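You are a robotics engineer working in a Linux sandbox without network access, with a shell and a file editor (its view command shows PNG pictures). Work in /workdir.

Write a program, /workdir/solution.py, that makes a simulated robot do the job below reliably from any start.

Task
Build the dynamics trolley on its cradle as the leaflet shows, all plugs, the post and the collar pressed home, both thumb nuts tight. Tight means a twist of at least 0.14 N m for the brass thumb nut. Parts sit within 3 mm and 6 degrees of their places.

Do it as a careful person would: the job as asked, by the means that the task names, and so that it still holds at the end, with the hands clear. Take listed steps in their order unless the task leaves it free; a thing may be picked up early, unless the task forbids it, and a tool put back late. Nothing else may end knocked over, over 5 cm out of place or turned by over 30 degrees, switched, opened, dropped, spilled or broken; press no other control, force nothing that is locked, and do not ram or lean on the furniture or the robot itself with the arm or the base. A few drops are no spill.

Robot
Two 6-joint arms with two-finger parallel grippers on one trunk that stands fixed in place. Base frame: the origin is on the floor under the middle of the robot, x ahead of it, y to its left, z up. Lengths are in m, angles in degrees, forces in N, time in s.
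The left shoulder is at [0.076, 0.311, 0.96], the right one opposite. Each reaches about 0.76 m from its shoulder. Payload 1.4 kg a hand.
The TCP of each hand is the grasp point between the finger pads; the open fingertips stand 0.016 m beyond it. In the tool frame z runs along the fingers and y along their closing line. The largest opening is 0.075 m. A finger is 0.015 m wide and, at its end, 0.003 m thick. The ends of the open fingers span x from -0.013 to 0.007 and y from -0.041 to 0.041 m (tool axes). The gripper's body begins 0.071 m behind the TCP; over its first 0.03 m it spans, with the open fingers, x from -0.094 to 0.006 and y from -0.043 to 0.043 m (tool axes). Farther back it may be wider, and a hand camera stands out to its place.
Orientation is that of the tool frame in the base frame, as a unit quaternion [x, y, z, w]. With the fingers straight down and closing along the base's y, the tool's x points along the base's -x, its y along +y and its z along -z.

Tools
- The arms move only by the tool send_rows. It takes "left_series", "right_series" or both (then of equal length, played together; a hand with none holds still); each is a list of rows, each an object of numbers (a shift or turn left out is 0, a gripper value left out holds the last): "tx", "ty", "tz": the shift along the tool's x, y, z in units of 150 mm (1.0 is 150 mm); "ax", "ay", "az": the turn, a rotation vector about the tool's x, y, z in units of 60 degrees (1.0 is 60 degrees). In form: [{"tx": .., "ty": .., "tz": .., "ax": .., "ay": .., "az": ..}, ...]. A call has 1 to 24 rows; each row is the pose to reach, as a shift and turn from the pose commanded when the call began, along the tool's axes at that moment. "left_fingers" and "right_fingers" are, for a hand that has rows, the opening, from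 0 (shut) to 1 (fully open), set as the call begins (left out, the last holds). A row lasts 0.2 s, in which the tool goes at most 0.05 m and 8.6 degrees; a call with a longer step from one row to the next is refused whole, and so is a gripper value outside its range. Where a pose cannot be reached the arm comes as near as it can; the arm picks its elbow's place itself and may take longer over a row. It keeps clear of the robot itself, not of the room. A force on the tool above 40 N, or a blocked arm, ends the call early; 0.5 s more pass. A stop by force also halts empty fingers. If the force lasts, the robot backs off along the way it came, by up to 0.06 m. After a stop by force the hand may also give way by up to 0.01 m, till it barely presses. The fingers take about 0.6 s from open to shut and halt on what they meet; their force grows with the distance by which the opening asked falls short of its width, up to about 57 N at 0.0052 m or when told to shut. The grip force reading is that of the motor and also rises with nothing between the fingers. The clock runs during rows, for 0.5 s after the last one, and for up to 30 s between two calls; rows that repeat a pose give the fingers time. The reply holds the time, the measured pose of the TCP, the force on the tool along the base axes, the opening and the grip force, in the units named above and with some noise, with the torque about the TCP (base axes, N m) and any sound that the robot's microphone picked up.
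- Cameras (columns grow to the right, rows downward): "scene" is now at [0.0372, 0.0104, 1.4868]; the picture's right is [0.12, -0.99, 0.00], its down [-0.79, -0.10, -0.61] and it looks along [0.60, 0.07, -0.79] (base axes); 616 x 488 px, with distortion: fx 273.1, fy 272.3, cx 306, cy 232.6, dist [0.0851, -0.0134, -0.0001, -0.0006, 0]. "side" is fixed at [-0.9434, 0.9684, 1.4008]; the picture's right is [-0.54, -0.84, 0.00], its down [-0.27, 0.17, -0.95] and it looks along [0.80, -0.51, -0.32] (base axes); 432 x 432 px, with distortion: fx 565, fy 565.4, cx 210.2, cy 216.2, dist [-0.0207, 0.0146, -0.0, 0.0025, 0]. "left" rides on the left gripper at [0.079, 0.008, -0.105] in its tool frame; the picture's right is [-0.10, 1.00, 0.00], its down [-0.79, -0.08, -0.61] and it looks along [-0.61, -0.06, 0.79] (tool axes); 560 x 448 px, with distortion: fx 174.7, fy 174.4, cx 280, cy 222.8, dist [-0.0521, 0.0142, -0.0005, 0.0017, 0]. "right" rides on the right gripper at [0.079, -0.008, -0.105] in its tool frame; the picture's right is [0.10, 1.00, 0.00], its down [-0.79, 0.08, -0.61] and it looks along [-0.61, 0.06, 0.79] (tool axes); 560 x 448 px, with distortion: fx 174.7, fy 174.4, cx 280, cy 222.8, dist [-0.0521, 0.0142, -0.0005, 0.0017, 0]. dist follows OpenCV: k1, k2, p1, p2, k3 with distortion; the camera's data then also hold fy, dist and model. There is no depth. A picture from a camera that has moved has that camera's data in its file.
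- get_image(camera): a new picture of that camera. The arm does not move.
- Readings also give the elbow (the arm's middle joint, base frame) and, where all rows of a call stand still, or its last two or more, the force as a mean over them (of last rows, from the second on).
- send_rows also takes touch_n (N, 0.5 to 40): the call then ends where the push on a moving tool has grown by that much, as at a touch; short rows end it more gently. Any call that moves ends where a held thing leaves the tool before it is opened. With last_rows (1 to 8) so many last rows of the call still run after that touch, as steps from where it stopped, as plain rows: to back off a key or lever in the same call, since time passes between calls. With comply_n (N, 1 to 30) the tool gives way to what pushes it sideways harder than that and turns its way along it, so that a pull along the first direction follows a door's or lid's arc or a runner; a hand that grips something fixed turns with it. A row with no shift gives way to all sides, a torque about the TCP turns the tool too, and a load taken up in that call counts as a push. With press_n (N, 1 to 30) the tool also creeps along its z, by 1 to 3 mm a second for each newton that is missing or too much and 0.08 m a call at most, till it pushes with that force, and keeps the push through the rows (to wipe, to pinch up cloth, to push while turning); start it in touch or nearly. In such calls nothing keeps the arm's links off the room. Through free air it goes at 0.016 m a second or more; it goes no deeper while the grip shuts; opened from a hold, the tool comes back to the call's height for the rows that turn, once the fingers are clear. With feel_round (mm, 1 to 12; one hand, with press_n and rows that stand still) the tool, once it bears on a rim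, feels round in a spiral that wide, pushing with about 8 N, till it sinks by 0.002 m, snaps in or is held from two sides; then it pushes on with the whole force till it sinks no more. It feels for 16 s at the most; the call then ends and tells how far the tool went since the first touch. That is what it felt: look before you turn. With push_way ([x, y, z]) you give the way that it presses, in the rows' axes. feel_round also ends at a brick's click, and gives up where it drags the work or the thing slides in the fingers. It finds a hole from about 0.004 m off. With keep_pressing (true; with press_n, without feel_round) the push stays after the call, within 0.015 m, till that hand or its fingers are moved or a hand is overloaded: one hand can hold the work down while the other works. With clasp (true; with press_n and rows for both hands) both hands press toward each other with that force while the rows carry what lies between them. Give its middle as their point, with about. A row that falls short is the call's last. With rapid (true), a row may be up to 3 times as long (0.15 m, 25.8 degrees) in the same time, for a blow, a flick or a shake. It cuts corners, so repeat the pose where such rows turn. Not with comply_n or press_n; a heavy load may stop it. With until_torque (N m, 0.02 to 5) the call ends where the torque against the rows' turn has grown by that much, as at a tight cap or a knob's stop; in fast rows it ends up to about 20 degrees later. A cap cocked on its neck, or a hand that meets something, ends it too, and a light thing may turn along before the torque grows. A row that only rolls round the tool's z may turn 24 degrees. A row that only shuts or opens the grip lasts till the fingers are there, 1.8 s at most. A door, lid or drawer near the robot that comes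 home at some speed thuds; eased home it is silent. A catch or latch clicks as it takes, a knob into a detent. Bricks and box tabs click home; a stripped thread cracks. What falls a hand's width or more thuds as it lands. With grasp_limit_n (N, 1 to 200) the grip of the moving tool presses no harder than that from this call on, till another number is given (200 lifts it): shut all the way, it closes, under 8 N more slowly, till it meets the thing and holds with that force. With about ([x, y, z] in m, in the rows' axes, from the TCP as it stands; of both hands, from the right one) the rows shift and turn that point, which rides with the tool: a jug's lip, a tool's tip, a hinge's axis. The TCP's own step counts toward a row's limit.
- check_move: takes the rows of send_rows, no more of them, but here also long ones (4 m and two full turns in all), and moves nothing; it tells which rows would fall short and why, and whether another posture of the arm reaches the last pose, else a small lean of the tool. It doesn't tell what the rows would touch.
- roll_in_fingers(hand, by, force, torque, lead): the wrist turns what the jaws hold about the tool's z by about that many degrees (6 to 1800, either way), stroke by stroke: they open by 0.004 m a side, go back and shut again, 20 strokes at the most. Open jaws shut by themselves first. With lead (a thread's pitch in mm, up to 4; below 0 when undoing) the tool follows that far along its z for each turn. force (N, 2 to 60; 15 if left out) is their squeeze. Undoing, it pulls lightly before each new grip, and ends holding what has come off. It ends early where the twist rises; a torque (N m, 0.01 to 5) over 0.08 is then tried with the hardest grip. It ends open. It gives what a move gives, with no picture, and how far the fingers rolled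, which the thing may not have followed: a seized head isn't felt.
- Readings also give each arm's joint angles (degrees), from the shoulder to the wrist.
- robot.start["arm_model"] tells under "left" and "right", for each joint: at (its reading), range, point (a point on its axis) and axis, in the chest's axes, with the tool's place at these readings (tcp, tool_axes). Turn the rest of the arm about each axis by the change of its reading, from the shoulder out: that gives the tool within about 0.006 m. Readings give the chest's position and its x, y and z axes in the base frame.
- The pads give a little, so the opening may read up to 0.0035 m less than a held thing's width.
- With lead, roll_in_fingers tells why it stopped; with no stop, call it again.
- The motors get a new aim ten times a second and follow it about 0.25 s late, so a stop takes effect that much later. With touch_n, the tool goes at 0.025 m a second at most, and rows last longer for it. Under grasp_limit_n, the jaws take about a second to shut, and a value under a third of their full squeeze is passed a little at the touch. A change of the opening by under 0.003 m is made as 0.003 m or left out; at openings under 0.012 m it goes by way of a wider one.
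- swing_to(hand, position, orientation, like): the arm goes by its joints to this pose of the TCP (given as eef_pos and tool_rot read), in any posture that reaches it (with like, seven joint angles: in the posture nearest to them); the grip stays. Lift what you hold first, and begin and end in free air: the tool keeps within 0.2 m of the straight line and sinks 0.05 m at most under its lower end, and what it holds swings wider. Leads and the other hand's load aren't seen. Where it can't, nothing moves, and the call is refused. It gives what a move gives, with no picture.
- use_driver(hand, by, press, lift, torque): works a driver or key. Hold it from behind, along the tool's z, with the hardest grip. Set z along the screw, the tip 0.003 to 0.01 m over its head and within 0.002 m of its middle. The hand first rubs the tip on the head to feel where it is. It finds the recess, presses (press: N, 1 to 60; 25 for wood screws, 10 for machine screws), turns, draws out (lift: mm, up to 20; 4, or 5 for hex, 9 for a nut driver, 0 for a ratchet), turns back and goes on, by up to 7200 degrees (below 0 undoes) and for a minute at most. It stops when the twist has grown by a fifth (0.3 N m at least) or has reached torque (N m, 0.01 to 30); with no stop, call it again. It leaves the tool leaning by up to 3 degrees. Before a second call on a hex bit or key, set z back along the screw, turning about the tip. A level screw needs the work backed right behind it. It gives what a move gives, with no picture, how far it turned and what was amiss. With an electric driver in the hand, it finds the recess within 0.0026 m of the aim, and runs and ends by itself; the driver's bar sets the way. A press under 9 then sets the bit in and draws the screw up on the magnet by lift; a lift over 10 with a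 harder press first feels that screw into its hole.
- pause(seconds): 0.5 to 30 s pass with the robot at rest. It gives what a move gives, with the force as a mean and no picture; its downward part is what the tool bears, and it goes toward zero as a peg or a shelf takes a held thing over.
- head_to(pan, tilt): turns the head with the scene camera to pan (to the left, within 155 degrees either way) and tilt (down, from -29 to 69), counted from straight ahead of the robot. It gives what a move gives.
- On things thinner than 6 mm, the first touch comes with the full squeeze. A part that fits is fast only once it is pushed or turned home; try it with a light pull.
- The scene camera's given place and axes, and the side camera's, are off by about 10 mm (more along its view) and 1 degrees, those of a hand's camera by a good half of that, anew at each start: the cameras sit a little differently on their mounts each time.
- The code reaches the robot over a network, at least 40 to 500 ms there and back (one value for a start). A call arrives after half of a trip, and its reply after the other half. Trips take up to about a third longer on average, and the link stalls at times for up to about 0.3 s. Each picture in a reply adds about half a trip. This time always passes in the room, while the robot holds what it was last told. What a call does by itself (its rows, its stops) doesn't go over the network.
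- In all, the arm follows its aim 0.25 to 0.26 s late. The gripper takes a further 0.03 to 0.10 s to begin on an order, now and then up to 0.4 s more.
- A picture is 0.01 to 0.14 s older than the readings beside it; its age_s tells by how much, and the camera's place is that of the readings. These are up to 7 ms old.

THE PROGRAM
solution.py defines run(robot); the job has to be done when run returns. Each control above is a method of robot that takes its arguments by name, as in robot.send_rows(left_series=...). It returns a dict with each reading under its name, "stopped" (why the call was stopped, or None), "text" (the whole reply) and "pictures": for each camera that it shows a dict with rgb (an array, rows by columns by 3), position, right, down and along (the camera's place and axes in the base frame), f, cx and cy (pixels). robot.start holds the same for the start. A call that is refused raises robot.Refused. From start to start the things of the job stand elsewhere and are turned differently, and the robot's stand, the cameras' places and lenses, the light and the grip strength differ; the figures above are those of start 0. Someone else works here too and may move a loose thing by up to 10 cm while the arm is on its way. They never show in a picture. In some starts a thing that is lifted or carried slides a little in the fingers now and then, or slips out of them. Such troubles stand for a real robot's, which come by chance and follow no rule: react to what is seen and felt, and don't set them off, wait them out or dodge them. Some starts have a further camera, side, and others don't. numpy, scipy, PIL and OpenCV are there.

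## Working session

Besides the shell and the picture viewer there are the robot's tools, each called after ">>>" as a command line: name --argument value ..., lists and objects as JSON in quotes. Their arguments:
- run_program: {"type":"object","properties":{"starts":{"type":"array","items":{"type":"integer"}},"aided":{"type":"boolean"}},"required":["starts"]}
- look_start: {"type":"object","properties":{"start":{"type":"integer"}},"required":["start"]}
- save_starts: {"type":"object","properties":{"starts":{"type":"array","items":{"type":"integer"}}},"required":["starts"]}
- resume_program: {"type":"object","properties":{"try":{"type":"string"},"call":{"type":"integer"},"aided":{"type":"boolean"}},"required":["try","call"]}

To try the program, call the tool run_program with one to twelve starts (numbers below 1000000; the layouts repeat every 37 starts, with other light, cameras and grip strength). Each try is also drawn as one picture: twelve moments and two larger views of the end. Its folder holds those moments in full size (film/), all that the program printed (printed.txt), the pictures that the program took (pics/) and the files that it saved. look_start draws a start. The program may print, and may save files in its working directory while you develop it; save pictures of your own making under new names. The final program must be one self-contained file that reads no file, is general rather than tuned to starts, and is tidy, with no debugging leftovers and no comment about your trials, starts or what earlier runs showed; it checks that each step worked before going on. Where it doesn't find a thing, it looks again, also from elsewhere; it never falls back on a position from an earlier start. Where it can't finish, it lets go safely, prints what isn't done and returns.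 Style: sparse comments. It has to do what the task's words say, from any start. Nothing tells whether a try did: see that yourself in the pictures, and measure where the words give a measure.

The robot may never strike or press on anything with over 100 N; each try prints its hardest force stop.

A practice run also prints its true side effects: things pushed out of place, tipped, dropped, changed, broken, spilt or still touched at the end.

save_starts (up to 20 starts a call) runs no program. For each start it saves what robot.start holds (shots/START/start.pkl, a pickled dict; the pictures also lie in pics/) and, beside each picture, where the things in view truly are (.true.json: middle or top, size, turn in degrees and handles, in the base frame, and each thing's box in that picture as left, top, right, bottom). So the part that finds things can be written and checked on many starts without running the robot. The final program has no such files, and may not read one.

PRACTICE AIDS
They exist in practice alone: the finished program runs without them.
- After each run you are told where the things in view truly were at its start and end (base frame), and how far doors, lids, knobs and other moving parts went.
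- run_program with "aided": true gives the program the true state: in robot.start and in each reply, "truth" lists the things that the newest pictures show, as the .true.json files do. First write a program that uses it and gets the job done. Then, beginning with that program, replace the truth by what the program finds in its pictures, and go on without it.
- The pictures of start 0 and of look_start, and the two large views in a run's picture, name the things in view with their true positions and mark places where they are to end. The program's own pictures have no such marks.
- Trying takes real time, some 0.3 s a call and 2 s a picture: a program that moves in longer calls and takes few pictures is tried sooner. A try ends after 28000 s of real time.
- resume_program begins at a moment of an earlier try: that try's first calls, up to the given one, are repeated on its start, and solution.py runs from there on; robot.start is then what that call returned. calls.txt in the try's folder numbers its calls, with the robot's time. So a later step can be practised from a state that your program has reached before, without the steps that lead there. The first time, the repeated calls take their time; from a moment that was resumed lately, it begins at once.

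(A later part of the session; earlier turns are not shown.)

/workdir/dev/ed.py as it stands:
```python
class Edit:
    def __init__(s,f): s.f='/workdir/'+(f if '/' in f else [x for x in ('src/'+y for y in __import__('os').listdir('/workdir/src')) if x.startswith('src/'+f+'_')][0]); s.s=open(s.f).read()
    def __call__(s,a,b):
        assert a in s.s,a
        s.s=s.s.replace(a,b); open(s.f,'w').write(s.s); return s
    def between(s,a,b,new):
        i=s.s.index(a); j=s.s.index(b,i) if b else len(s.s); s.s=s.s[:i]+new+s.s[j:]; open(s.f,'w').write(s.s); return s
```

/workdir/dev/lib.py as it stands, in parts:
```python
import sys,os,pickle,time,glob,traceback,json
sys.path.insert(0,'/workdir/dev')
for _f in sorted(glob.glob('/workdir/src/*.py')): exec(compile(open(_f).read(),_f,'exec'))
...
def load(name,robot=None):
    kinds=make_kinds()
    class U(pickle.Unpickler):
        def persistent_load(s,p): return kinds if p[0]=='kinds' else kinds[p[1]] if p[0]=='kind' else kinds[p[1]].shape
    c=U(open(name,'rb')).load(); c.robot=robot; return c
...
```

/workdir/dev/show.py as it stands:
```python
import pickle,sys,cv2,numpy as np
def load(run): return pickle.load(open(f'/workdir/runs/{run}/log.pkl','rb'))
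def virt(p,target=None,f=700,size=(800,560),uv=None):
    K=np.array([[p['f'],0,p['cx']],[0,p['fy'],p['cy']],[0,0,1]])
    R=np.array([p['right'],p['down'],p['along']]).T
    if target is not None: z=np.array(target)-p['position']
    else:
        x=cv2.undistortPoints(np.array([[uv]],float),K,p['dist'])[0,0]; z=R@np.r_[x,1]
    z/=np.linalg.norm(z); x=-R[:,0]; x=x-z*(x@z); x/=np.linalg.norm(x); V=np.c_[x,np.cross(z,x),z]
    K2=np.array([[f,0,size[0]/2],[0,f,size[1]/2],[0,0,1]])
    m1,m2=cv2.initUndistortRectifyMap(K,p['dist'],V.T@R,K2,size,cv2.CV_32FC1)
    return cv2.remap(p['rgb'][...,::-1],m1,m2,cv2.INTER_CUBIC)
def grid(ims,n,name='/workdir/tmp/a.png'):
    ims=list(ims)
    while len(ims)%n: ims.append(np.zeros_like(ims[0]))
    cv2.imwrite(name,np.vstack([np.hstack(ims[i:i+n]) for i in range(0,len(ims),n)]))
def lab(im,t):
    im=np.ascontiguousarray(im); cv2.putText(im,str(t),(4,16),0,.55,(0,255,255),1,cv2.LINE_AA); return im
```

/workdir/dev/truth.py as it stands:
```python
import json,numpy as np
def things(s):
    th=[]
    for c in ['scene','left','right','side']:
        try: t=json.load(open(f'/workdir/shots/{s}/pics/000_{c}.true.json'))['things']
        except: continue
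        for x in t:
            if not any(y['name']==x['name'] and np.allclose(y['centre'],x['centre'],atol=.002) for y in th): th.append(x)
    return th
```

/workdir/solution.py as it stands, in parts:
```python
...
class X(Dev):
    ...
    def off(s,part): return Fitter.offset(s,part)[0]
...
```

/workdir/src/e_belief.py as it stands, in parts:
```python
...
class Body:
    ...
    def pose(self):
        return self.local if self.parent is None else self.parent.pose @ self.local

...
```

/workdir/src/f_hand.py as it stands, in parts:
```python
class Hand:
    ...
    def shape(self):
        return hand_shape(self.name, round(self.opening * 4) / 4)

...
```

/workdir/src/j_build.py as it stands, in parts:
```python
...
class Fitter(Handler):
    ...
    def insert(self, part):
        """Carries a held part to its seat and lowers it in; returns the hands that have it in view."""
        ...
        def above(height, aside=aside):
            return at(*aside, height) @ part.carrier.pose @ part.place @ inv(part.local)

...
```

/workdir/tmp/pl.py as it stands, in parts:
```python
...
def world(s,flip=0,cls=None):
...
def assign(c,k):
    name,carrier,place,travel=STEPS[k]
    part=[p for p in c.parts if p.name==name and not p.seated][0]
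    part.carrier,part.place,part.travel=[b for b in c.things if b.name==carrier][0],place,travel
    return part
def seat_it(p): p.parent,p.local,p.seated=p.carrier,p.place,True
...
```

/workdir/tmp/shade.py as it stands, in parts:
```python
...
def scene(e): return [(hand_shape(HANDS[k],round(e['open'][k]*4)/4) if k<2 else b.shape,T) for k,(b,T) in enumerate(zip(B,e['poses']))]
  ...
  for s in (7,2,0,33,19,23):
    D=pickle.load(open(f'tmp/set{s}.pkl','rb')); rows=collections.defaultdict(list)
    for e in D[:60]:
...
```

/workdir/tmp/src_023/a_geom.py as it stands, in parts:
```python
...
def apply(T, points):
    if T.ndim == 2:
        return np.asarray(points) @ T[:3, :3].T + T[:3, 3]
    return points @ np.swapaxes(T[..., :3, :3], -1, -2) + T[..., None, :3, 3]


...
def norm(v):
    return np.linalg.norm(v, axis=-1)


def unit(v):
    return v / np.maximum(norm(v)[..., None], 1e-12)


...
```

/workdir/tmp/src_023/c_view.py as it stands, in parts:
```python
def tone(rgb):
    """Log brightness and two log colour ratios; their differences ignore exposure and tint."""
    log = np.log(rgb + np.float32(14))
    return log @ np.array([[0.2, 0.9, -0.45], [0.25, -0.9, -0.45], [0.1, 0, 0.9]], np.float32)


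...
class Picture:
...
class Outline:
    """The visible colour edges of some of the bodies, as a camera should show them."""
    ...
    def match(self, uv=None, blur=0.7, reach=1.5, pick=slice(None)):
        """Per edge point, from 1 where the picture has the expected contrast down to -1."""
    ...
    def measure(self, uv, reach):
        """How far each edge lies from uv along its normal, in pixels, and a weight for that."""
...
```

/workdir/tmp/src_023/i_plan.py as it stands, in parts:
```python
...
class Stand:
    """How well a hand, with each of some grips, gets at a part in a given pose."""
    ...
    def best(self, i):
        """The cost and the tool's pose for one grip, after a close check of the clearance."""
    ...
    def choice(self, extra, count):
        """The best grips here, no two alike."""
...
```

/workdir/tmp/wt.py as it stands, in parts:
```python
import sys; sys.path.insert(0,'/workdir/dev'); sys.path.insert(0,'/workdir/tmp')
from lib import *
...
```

```bash
cd /workdir && cp -r src tmp/src_024 && cat > tmp/ev.py <<'E'
import sys; sys.path.insert(0,'/workdir/tmp'); sys.path.insert(0,'/workdir/dev')
from lib import *
from shade import scene,B
rows=collections.defaultdict(list); rnd=np.random.default_rng(0)
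for s in (7,2,0,33,19,23):
    D=pickle.load(open(f'tmp/set{s}.pkl','rb'))
    for e in D[:70]:
        p=Picture(e['data']); sc=scene(e); cam=e['cam']
        o=Outline(p,cam,sc,sorted(set(e['wanted'])|{HANDS.index(e['hand'])}))
        if not len(o.uv): continue
        m=o.match(); off,w=o.measure(o.uv,2)
        a=rnd.normal(size=2); m2=o.match(o.uv+unit(a)*5)
        for b in set(o.body):
            k=o.body==b
            if k.sum()>=8 and norm(apply(sc[b][1],sc[b][0].centre)-cam[:3,3])<330:
                rows[(B[b].name if b>1 else 'hand')+(' held' if b in e['held'] else '')].append((m[k].mean(),m2[k].mean(),k.sum(),w[k].sum(),np.sqrt((w[k]*off[k]**2).sum()/(w[k].sum()+1e-9))))
for k in sorted(rows):
    v=np.array(rows[k]); print(f'{k:16s} n{len(v):3d} med {np.median(v[:,0]):.2f} p10 {np.percentile(v[:,0],10):.2f} off {np.median(v[:,1]):.2f} pts {np.median(v[:,2]):.0f} w {np.median(v[:,3]):.0f} rms {np.median(v[:,4]):.2f}')
E
python3 tmp/ev.py > tmp/ev0.txt
PYTHONPATH=dev python3 - <<'E'
from ed import Edit
Edit('a')('''            enter = np.where(rate < 0, t, -np.inf).max(0)
''','''            entries = np.where(rate < 0, t, -np.inf)
            enter = entries.max(0)
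''')('''            i = i[hit]
            depth[i], body[i], solid[i], colour[i] = enter[hit], b, k, shape.colours[k]
''','''            i, light = i[hit], 0.79 + 0.28 * (planes[entries[:, hit].argmax(0), :3] @ T[2, :3])
            depth[i], body[i], solid[i], colour[i] = enter[hit], b, k, shape.colours[k] * light[:, None]
''')('body, solid and colour."""','body, solid and colour, as lit from above."""')
Edit('b')('(40, 72, 132), (212','(26, 44, 80), (212')('GREY, WOOD, PLATE, BROWN = (150, 150, 138), (175, 132, 86), (70, 69, 70), (112, 70, 38)','GREY, WOOD, PLATE, BROWN = (140, 140, 129), (164, 129, 86), (60, 60, 60), (112, 76, 46)')('(68, 67, 67), (220','(66, 63, 62), (220')('(40, 110, 55)','(50, 107, 62)')('(195, 145, 25), (150, 116, 40)','(185, 146, 40), (145, 113, 45)')('(165, 38, 35)','(168, 45, 36)')('(12, 22, 50)','(8, 13, 26)')
Edit('h')('tone(np.array(GREY))','tone(1.07 * np.array(GREY))')
E
python3 tmp/ev.py > tmp/ev1.txt; paste tmp/ev0.txt <(cut -c17- tmp/ev1.txt)
```

```text
ballast          n102 med 0.51 p10 0.27 off 0.16 pts 67 w 34 rms 0.67	 n103 med 0.57 p10 0.35 off 0.16 pts 67 w 48 rms 0.63
ballast held     n 34 med 0.56 p10 0.30 off 0.12 pts 86 w 47 rms 0.72	 n 34 med 0.52 p10 0.33 off 0.13 pts 99 w 64 rms 0.84
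board            n 90 med 0.68 p10 0.57 off 0.22 pts 230 w 139 rms 0.58	 n 90 med 0.72 p10 0.60 off 0.23 pts 230 w 158 rms 0.57
brass mass       n 22 med 0.65 p10 0.50 off 0.24 pts 75 w 38 rms 0.98	 n 22 med 0.64 p10 0.45 off 0.26 pts 75 w 39 rms 1.01
buffer           n  6 med 0.73 p10 0.69 off 0.15 pts 74 w 58 rms 0.51	 n  6 med 0.74 p10 0.70 off 0.16 pts 74 w 57 rms 0.50
card             n  6 med 0.76 p10 0.74 off 0.18 pts 74 w 67 rms 0.32	 n  6 med 0.74 p10 0.73 off 0.17 pts 75 w 67 rms 0.32
chassis          n236 med 0.63 p10 0.51 off 0.13 pts 339 w 243 rms 0.53	 n236 med 0.46 p10 0.26 off 0.10 pts 474 w 258 rms 0.67
clip             n 19 med 0.60 p10 0.52 off 0.19 pts 44 w 36 rms 0.37	 n 19 med 0.65 p10 0.52 off 0.24 pts 48 w 39 rms 0.39
collar           n  6 med 0.79 p10 0.77 off 0.30 pts 56 w 53 rms 0.32	 n  6 med 0.81 p10 0.80 off 0.30 pts 56 w 52 rms 0.32
cradle           n235 med 0.60 p10 0.41 off 0.20 pts 280 w 168 rms 0.61	 n235 med 0.58 p10 0.41 off 0.20 pts 281 w 165 rms 0.63
deck             n 75 med 0.63 p10 0.43 off 0.17 pts 188 w 142 rms 0.36	 n 75 med 0.60 p10 0.39 off 0.17 pts 176 w 113 rms 0.37
hand             n367 med 0.82 p10 0.66 off 0.19 pts 116 w 104 rms 0.40	 n370 med 0.82 p10 0.65 off 0.17 pts 119 w 108 rms 0.40
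keeper           n 56 med 0.64 p10 0.01 off 0.21 pts 62 w 41 rms 0.62	 n 56 med 0.77 p10 0.01 off 0.26 pts 62 w 50 rms 0.69
keeper held      n 46 med 0.52 p10 0.40 off 0.15 pts 62 w 37 rms 0.65	 n 46 med 0.65 p10 0.48 off 0.19 pts 62 w 44 rms 0.69
nut              n 18 med 0.60 p10 0.34 off 0.16 pts 36 w 20 rms 1.01	 n 18 med 0.58 p10 0.28 off 0.17 pts 36 w 18 rms 0.98
post             n  5 med 0.28 p10 0.24 off 0.13 pts 45 w 14 rms 0.33	 n  5 med 0.34 p10 0.29 off 0.17 pts 45 w 18 rms 0.41
red mass         n  6 med 0.82 p10 0.82 off 0.29 pts 95 w 86 rms 0.52	 n  6 med 0.84 p10 0.83 off 0.29 pts 95 w 84 rms 0.49
tow eye          n  6 med 0.80 p10 0.76 off 0.19 pts 32 w 30 rms 0.36	 n  6 med 0.83 p10 0.80 off 0.20 pts 32 w 31 rms 0.35
wheel set        n338 med 0.62 p10 0.48 off 0.12 pts 174 w 130 rms 0.64	 n335 med 0.64 p10 0.52 off 0.11 pts 173 w 130 rms 0.64
wheel set held   n110 med 0.62 p10 0.44 off 0.13 pts 219 w 173 rms 0.64	 n110 med 0.65 p10 0.45 off 0.11 pts 202 w 164 rms 0.65
```

```bash
cd /workdir && for v in "0.16 26,44,80" "0.16 28,50,92" "0.16 36,64,116" "0.2 28,50,92"; do set -- $v; sed -i -E "s/colour\[1\]\)\)\) > [0-9.]+/colour[1]))) > $1/" src/c_view.py; sed -i -E "s/^BLUE, WHITE, RED, GREEN = \([0-9, ]+\)/BLUE, WHITE, RED, GREEN = (${2//,/, })/" src/b_models.py; echo "== $v"; python3 tmp/ev.py | grep -E 'chassis|ballast|cradle|deck|post|eye|wheel set h'; done
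```

```text
== 0.16 26,44,80
ballast          n103 med 0.57 p10 0.35 off 0.16 pts 67 w 48 rms 0.63
ballast held     n 34 med 0.52 p10 0.33 off 0.13 pts 99 w 64 rms 0.84
chassis          n236 med 0.64 p10 0.54 off 0.15 pts 334 w 232 rms 0.63
cradle           n235 med 0.58 p10 0.41 off 0.20 pts 280 w 165 rms 0.63
deck             n 75 med 0.60 p10 0.39 off 0.17 pts 175 w 113 rms 0.37
post             n  5 med 0.34 p10 0.29 off 0.17 pts 45 w 18 rms 0.41
tow eye          n  6 med 0.83 p10 0.80 off 0.20 pts 32 w 31 rms 0.35
wheel set held   n110 med 0.65 p10 0.45 off 0.11 pts 200 w 162 rms 0.65
== 0.16 28,50,92
ballast          n103 med 0.56 p10 0.34 off 0.16 pts 67 w 46 rms 0.63
ballast held     n 34 med 0.51 p10 0.34 off 0.12 pts 99 w 63 rms 0.83
chassis          n236 med 0.64 p10 0.53 off 0.14 pts 334 w 236 rms 0.58
cradle           n235 med 0.58 p10 0.41 off 0.19 pts 280 w 166 rms 0.63
deck             n 75 med 0.60 p10 0.39 off 0.17 pts 175 w 113 rms 0.37
post             n  5 med 0.34 p10 0.29 off 0.17 pts 45 w 18 rms 0.41
tow eye          n  6 med 0.83 p10 0.80 off 0.20 pts 32 w 31 rms 0.35
wheel set held   n110 med 0.65 p10 0.45 off 0.10 pts 200 w 162 rms 0.65
== 0.16 36,64,116
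ballast          n103 med 0.56 p10 0.33 off 0.16 pts 67 w 45 rms 0.61
ballast held     n 34 med 0.51 p10 0.30 off 0.11 pts 99 w 58 rms 0.84
chassis          n236 med 0.65 p10 0.54 off 0.14 pts 334 w 251 rms 0.53
cradle           n235 med 0.59 p10 0.41 off 0.19 pts 280 w 166 rms 0.63
deck             n 75 med 0.60 p10 0.39 off 0.17 pts 175 w 113 rms 0.37
post             n  5 med 0.34 p10 0.29 off 0.17 pts 45 w 18 rms 0.41
tow eye          n  6 med 0.83 p10 0.80 off 0.20 pts 32 w 31 rms 0.35
wheel set held   n110 med 0.64 p10 0.44 off 0.10 pts 200 w 162 rms 0.65
== 0.2 28,50,92
ballast          n103 med 0.56 p10 0.34 off 0.16 pts 67 w 46 rms 0.63
ballast held     n 34 med 0.56 p10 0.32 off 0.14 pts 88 w 56 rms 0.76
chassis          n236 med 0.64 p10 0.53 off 0.14 pts 334 w 232 rms 0.59
cradle           n235 med 0.58 p10 0.41 off 0.19 pts 280 w 166 rms 0.63
deck             n 75 med 0.61 p10 0.39 off 0.17 pts 175 w 112 rms 0.37
post             n  5 med 0.34 p10 0.29 off 0.17 pts 45 w 18 rms 0.41
tow eye          n  6 med 0.83 p10 0.80 off 0.20 pts 32 w 31 rms 0.35
wheel set held   n110 med 0.65 p10 0.47 off 0.10 pts 197 w 161 rms 0.65
```

```bash
cd /workdir && sed -i -E "s/colour\[1\]\)\)\) > [0-9.]+/colour[1]))) > 0.17/" src/c_view.py; sed -i -E "s/^BLUE, WHITE, RED, GREEN = \([0-9, ]+\)/BLUE, WHITE, RED, GREEN = (33, 58, 106)/" src/b_models.py; cat tmp/pl.py; cat tmp/all.py; cat dev/mock.py
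```

```text
import sys; sys.path.insert(0,'/workdir/dev')
from lib import *
LAY=pickle.load(open('/workdir/tmp/layouts.pkl','rb'))
st=pickle.load(open('/workdir/shots/0/start.pkl','rb'))
KINDS=make_kinds()
def world(s,flip=0,cls=None):
    class R: start=st
    c=(cls or Planner)(R()); L=LAY[s]
    C=L['C'].copy()
    if s in (8,12,13,14,15,21,25,34,36): C[:2,3]=min(3,round(((L['L'][0,3]+L['R'][0,3])/2+45-438)/50))*50+438, round((L['R'][1,3]+312)/50)*50
    for b,T in zip([c.cradle]+c.boards,(C,L['L'],L['R'])): b.local=at(z=-TABLE)@T
    for p in c.parts: p.kind=KINDS[p.name]
    ks=[p for p in c.parts if p.name=='keeper']
    for k in L['keepers']:
        if k['centre'][2]<.755:
            p=ks.pop(); p.parent=c.table; p.local=at(k['centre'][0]*1000,k['centre'][1]*1000,8.6)@turn(EZ,k['yaw']+180*flip)@turn(EX,90)@at(z=-2)
    for h in c.hands: h.q=h.home
    return c
def desc(c,part,seat,chain):
    if chain is None: return 'NONE'
    lean=lambda T:round(np.degrees(np.arccos(np.clip(-T[2,2],-1,1))))
    g=chain[-1]; S=Stand(c,g.hand,part,seat,g.pose[None],np.array([g.width]),part.travel+10,1); T=S.best(0)[1]
    return f"{lean(part.pose@chain[0].pose)}"+''.join(f"{g.hand.name[0].upper()}{'xyz'[np.abs(g.pose[:3,1]).argmax()] if not part.kind.round else ''}" for g in chain)+f"{lean(T)}"
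def assign(c,k):
    name,carrier,place,travel=STEPS[k]
    part=[p for p in c.parts if p.name==name and not p.seated][0]
    part.carrier,part.place,part.travel=[b for b in c.things if b.name==carrier][0],place,travel
    return part
def seat_it(p): p.parent,p.local,p.seated=p.carrier,p.place,True
if __name__=='__main__':
  only=list(map(int,sys.argv[2].split(','))) if sys.argv[2]!='all' else range(17)
  for s in map(int,sys.argv[3:]):
    c=world(s,int(sys.argv[1])); out=[]; t=time.time()
    for k in range(17):
        part=assign(c,k)
        if k in only:
            t1=time.time(); cost,chain=c.plan(part); out.append(f"{part.name[:4]}{'_' if part.parent is c.table else ''}:{desc(c,part,part.carrier.pose@part.place,chain)}/{cost:.0f}"+(f'({time.time()-t1:.0f}s)' if time.time()-t1>8 else ''))
        seat_it(part)
    print(s,c.cradle.pose[:2,3].round(-1).astype(int),' '.join(out),round(time.time()-t),flush=True)
import sys; sys.path.insert(0,'/workdir/dev')
from mock import *
for s in map(int,sys.argv[2:]):
    c=mock(world(s,int(sys.argv[1]),Builder)); out=[]; t=time.time(); pl=c.plan
    def plan(part,*a):
        r=pl(part,*a); c.d=desc(c,part,part.carrier.pose@part.place,r[1]); return r
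    c.plan=plan
    for k in range(17):
        c.seen=''; p=assign(c,k); name=p.name; p.turned=0
        try:
            c.bring(p,0); out.append(f'{name[:4]}:{c.d} {c.seen}')
            if name=='nut':
                h,g=c.strokes(p,p.carrier.pose@c.nut_place(p,np.inf)); out[-1]+=f' {h.name[0]}{len(g)}@{np.degrees(np.arccos(-g[0,2,2])):.0f}'
                c.approach(p,Grip(h,g[0],25)); c.slide(h,p.pose@g[0]); c.follow(h,c.arc(h,p,g,15)); c.let_go(h); p.local=c.nut_place(p,np.inf)
        except Trouble as e:
            out.append(f'{name[:4]}:{c.d} !!{e}@'+'<'.join(f.name+str(f.lineno) for f in traceback.extract_tb(e.__traceback__)[2:4]))
            seat_it(p)
            for h in c.hands: h.held=None; h.q=h.home
    print(s,c.cradle.pose[:2,3].round(-1).astype(int),' | '.join(out),round(time.time()-t),flush=True)
import sys; sys.path.insert(0,'/workdir/tmp')
from pl import *
def mock(c,verbose=False):
    W={}
    def follow(hand,path,**k):
        hand.q=hand.aim=path[-1]; c.rows=getattr(c,'rows',0)+len(path)
        if k.get('opening') is not None: hand.opening=k['opening']
    def send(hand,aims,opening=None,**k):
        if opening is not None: hand.opening=opening or W[hand]
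    co,w=c.close_on,c.watch
    def close_on(p,g): W[g.hand]=g.width; co(p,g)
    def watch(hand,part,*a):
        t=time.time(); r=w(hand,part,*a); s=[part.pose[:3,3]-h.camera.pose[:3,3] for h in [hand]+r]
        c.seen=(f'{norm(s[1]):.0f}mm{np.degrees(np.arccos(unit(s[0])@unit(s[1]))):.0f}d' if r else 'NOEYE')+(f'({time.time()-t:.0f}s)' if time.time()-t>4 else ''); return r
    c.follow,c.send,c.close_on,c.watch=follow,send,close_on,watch
    c.look=lambda h,*w:{b:1 for b in w}; c.swing=lambda *a:None; c.settle=lambda *a,**k:0; c.push=lambda *a,**k:{"heard":"snap"}; c.check_hold=lambda *a:None
    return c
```

```bash
cd /workdir && cat > tmp/cd.py <<'E'
import sys; sys.path.insert(0,'/workdir/tmp')
from pl import *
for s in range(37):
    c=world(s)
    for k in range(16): seat_it(assign(c,k))
    part=assign(c,16); poses,widths,costs,_=part.kind.grips; out=[]
    for nm,P,lift in (('pick',part.pose,24),('seat',part.carrier.pose@part.place,26)):
        for h in c.hands:
            S=Stand(c,h,part,P,poses,widths,lift,1); ch=S.choice(costs,1)
            out.append(f"{nm}{h.name[0]}:"+(f"{np.degrees(np.arccos(-S.best(ch[0])[1][2,2])):.0f}" if ch else '--'))
    print(s,c.cradle.pose[:2,3].round(-1).astype(int),part.pose[:2,3].round(),round(np.degrees(np.arctan2(part.pose[1,0],part.pose[0,0]))),*out,flush=True)
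E
time python3 tmp/cd.py
```

```text
0 [540 100] [ 578. -221.] -93 pickl:-- pickr:10 seatl:20 seatr:70
1 [440 -50] [ 521. -354.] -86 pickl:-- pickr:0 seatl:10 seatr:20
2 [590  50] [ 628. -262.] -94 pickl:-- pickr:-- seatl:60 seatr:--
3 [490 100] [ 569. -212.] -84 pickl:70 pickr:0 seatl:0 seatr:60
4 [440 -50] [ 505. -362.] -84 pickl:-- pickr:0 seatl:10 seatr:20
5 [ 540 -100] [ 617. -404.] -89 pickl:-- pickr:-- seatl:40 seatr:40
6 [540  50] [ 608. -265.] -90 pickl:-- pickr:-- seatl:20 seatr:60
7 [440  50] [ 490. -274.] -93 pickl:70 pickr:0 seatl:0 seatr:30
8 [490  50] [ 542. -252.] -79 pickl:-- pickr:0 seatl:10 seatr:50
9 [590   0] [ 648. -294.] -83 pickl:-- pickr:-- seatl:50 seatr:70
10 [490  50] [ 526. -260.] -89 pickl:-- pickr:0 seatl:10 seatr:50
11 [590  50] [ 654. -268.] -93 pickl:-- pickr:-- seatl:60 seatr:--
12 [490  50] [ 551. -255.] -87 pickl:-- pickr:0 seatl:10 seatr:50
13 [ 490 -100] [ 532. -409.] -87 pickl:-- pickr:0 seatl:30 seatr:20
14 [590  50] [ 682. -252.] -82 pickl:-- pickr:-- seatl:60 seatr:--
15 [590 -50] [ 652. -372.] -90 pickl:-- pickr:-- seatl:60 seatr:50
16 [590   0] [ 668. -304.] -84 pickl:-- pickr:-- seatl:50 seatr:70
17 [540 100] [ 584. -203.] -86 pickl:-- pickr:-- seatl:20 seatr:70
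18 [490 -50] [ 560. -363.] -91 pickl:-- pickr:0 seatl:20 seatr:30
19 [490   0] [ 541. -318.] -91 pickl:-- pickr:0 seatl:20 seatr:40
20 [540  50] [ 622. -269.] -88 pickl:-- pickr:-- seatl:20 seatr:60
21 [590 -50] [ 680. -375.] -93 pickl:-- pickr:-- seatl:60 seatr:50
22 [440  50] [ 536. -261.] -88 pickl:70 pickr:0 seatl:0 seatr:30
23 [440 100] [ 525. -213.] -91 pickl:70 pickr:0 seatl:0 seatr:40
24 [440 -50] [ 534. -347.] -84 pickl:-- pickr:0 seatl:10 seatr:20
25 [490  50] [ 527. -251.] -82 pickl:-- pickr:0 seatl:10 seatr:50
26 [440   0] [ 482. -295.] -84 pickl:-- pickr:0 seatl:10 seatr:30
27 [440 -50] [ 497. -358.] -88 pickl:-- pickr:0 seatl:10 seatr:20
28 [490 -50] [ 580. -358.] -89 pickl:-- pickr:20 seatl:20 seatr:30
29 [540 -50] [ 630. -351.] -86 pickl:-- pickr:-- seatl:20 seatr:50
30 [590 100] [ 639. -195.] -81 pickl:-- pickr:-- seatl:-- seatr:--
31 [540 100] [ 637. -209.] -89 pickl:-- pickr:-- seatl:20 seatr:70
32 [540 -50] [ 567. -369.] -88 pickl:-- pickr:10 seatl:20 seatr:50
33 [590 -50] [ 643. -365.] -89 pickl:-- pickr:-- seatl:60 seatr:70
34 [540 100] [ 588. -195.] -87 pickl:-- pickr:-- seatl:20 seatr:70
35 [590   0] [ 631. -300.] -86 pickl:-- pickr:-- seatl:50 seatr:70
36 [490   0] [ 544. -325.] -94 pickl:-- pickr:0 seatl:20 seatr:40
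real	0m13.203s
user	0m13.103s
sys	0m0.227s
```

```bash
cd /workdir && grep -rhoE "(stopped|STOPPED)[^|\[]{0,140}" runs/*/log.txt runs/*/printed.txt | sed -E 's/[0-9.]+/N/g' | sort | uniq -c | sort -rn | head -20; cat runs/022_start2/solution.py | head -50; grep -h "heard" runs/*/log.txt | sed -E 's/.*heard: ([a-z ,]+).*/\1/' | sort | uniq -c
```

```text
      7 stopped in row N (left hand): it sank and bears again, or is held from two sides; the commanded pose is now the measured one 
      2 stopped: stopped in row N (left hand): the held thing left the tool; the commanded pose is now the measured one
      2 stopped in row N (left hand): the held thing left the tool; the commanded pose is now the measured one 
      1 stopped: {reply
      1 stopped: the jaws are shut, and hold nothing 
      1 stopped: the grip shut on nothing 
      1 stopped: the force on the tool changed by as much as was asked; the commanded pose is now the measured one 
      1 stopped: stopped in row N (right hand): the arm was blocked; the commanded pose is now the measured oneN
      1 stopped: stopped in row N (right hand): the arm was blocked (forearm on something outside); the commanded pose is now the measured oneN
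      1 stopped: stopped in row N (left hand): the held thing left the tool; the commanded pose is now the measured oneN
      1 stopped: stopped in row N (left hand): the arm was blocked; the commanded pose is now the measured oneN
      1 stopped', 'text', 'taken', 'truth', 'pictures'])
      1 stopped"]}')
      1 stopped in row N (right hand): the arm was blocked; the commanded pose is now the measured one 
      1 stopped in row N (right hand): the arm was blocked (forearm on something outside); the commanded pose is now the measured one 
      1 stopped in row N (left hand): the arm was blocked; the commanded pose is now the measured one 
import sys; sys.path.insert(0,'/workdir/dev')
from lib import *
Dev=talkative(TOP)
def run(robot):
    r=Rec(robot); c=Dev(r)
    with quiet():
        try:
            c.survey(); dump(c,f's{r.n}.pkl')
            card=[p for p in c.parts if p.name=='card'][0]; h=c.hands[1]; c.focus=card
            x=card.pose[0,3]; c.say(x)
            best=None
            def tool(ahead,cl,tip):
                T=np.eye(4); T[:3,:3]=np.c_[np.cross(cl,ahead),cl,ahead]; T[:3,3]=np.array(tip)-16*ahead; return T
            if x<670:
                a=np.radians(40); ahead=np.array([0,np.sin(a),-np.cos(a)])
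                G=max((tool(ahead,s*EX,(32.6,3,45)) for s in BOTH),key=lambda T:h.room(card.pose@T)); w=24.8
                card.kind.squeeze=200 if x<640 else 6
            else:
                for deg in range(10,45,2):
                    a=np.radians(deg); ahead=np.array([0,np.sin(a),-np.cos(a)]); cl=np.array([0,np.cos(a),np.sin(a)])
                    G=max((tool(ahead,s*cl,(-32.6,2,48)) for s in BOTH),key=lambda T:h.room(at(z=25)@card.pose@T)); w=4
                    if h.room(at(z=25)@card.pose@G)>2: break
                card.kind.squeeze=10; c.say(deg)
            c.say(h.room(card.pose@G))
            g=Grip(h,G,w+(5 if w<5 else 0))
            c.approach(card,g)
            t=card.pose@G
            c.slide(h,t,7,free=False); c.settle(h,t,apply(t,(0,0,12)),spread(.9,1.5),5)
            c.relax(h,0,grasp_limit_n=card.kind.squeeze); c.say(h.opening,r.log[-1][3]['right_grasp_force']); c.relax(h); c.say(h.opening,r.log[-1][3]['right_grasp_force'])
            h.width=2 if w<5 else w; h.held=card
            c.look(h,*c.surroundings(card),card); card.attach(h); c.say([t for t in r.truth if 'card' in t['name'] and 'clip' not in t['name']])
            c.slide(h,at(z=25)@h.pose,6,free=False)
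            try: c.check_hold(card)
            except Trouble as e: print(e)
            c.say([t for t in r.truth if 'card' in t['name'] and 'clip' not in t['name']]); dump(c,f's{r.n}.pkl')
            if w>5:
                c.slide(h,at(z=-24)@h.pose,6,free=False); card.attach(c.table); c.let_go(h)
        except Exception: traceback.print_exc(file=sys.stdout); dump(c,f'x{r.n}.pkl')
    r.save()
      1 snap
     11 snap 
      1 thud 
```

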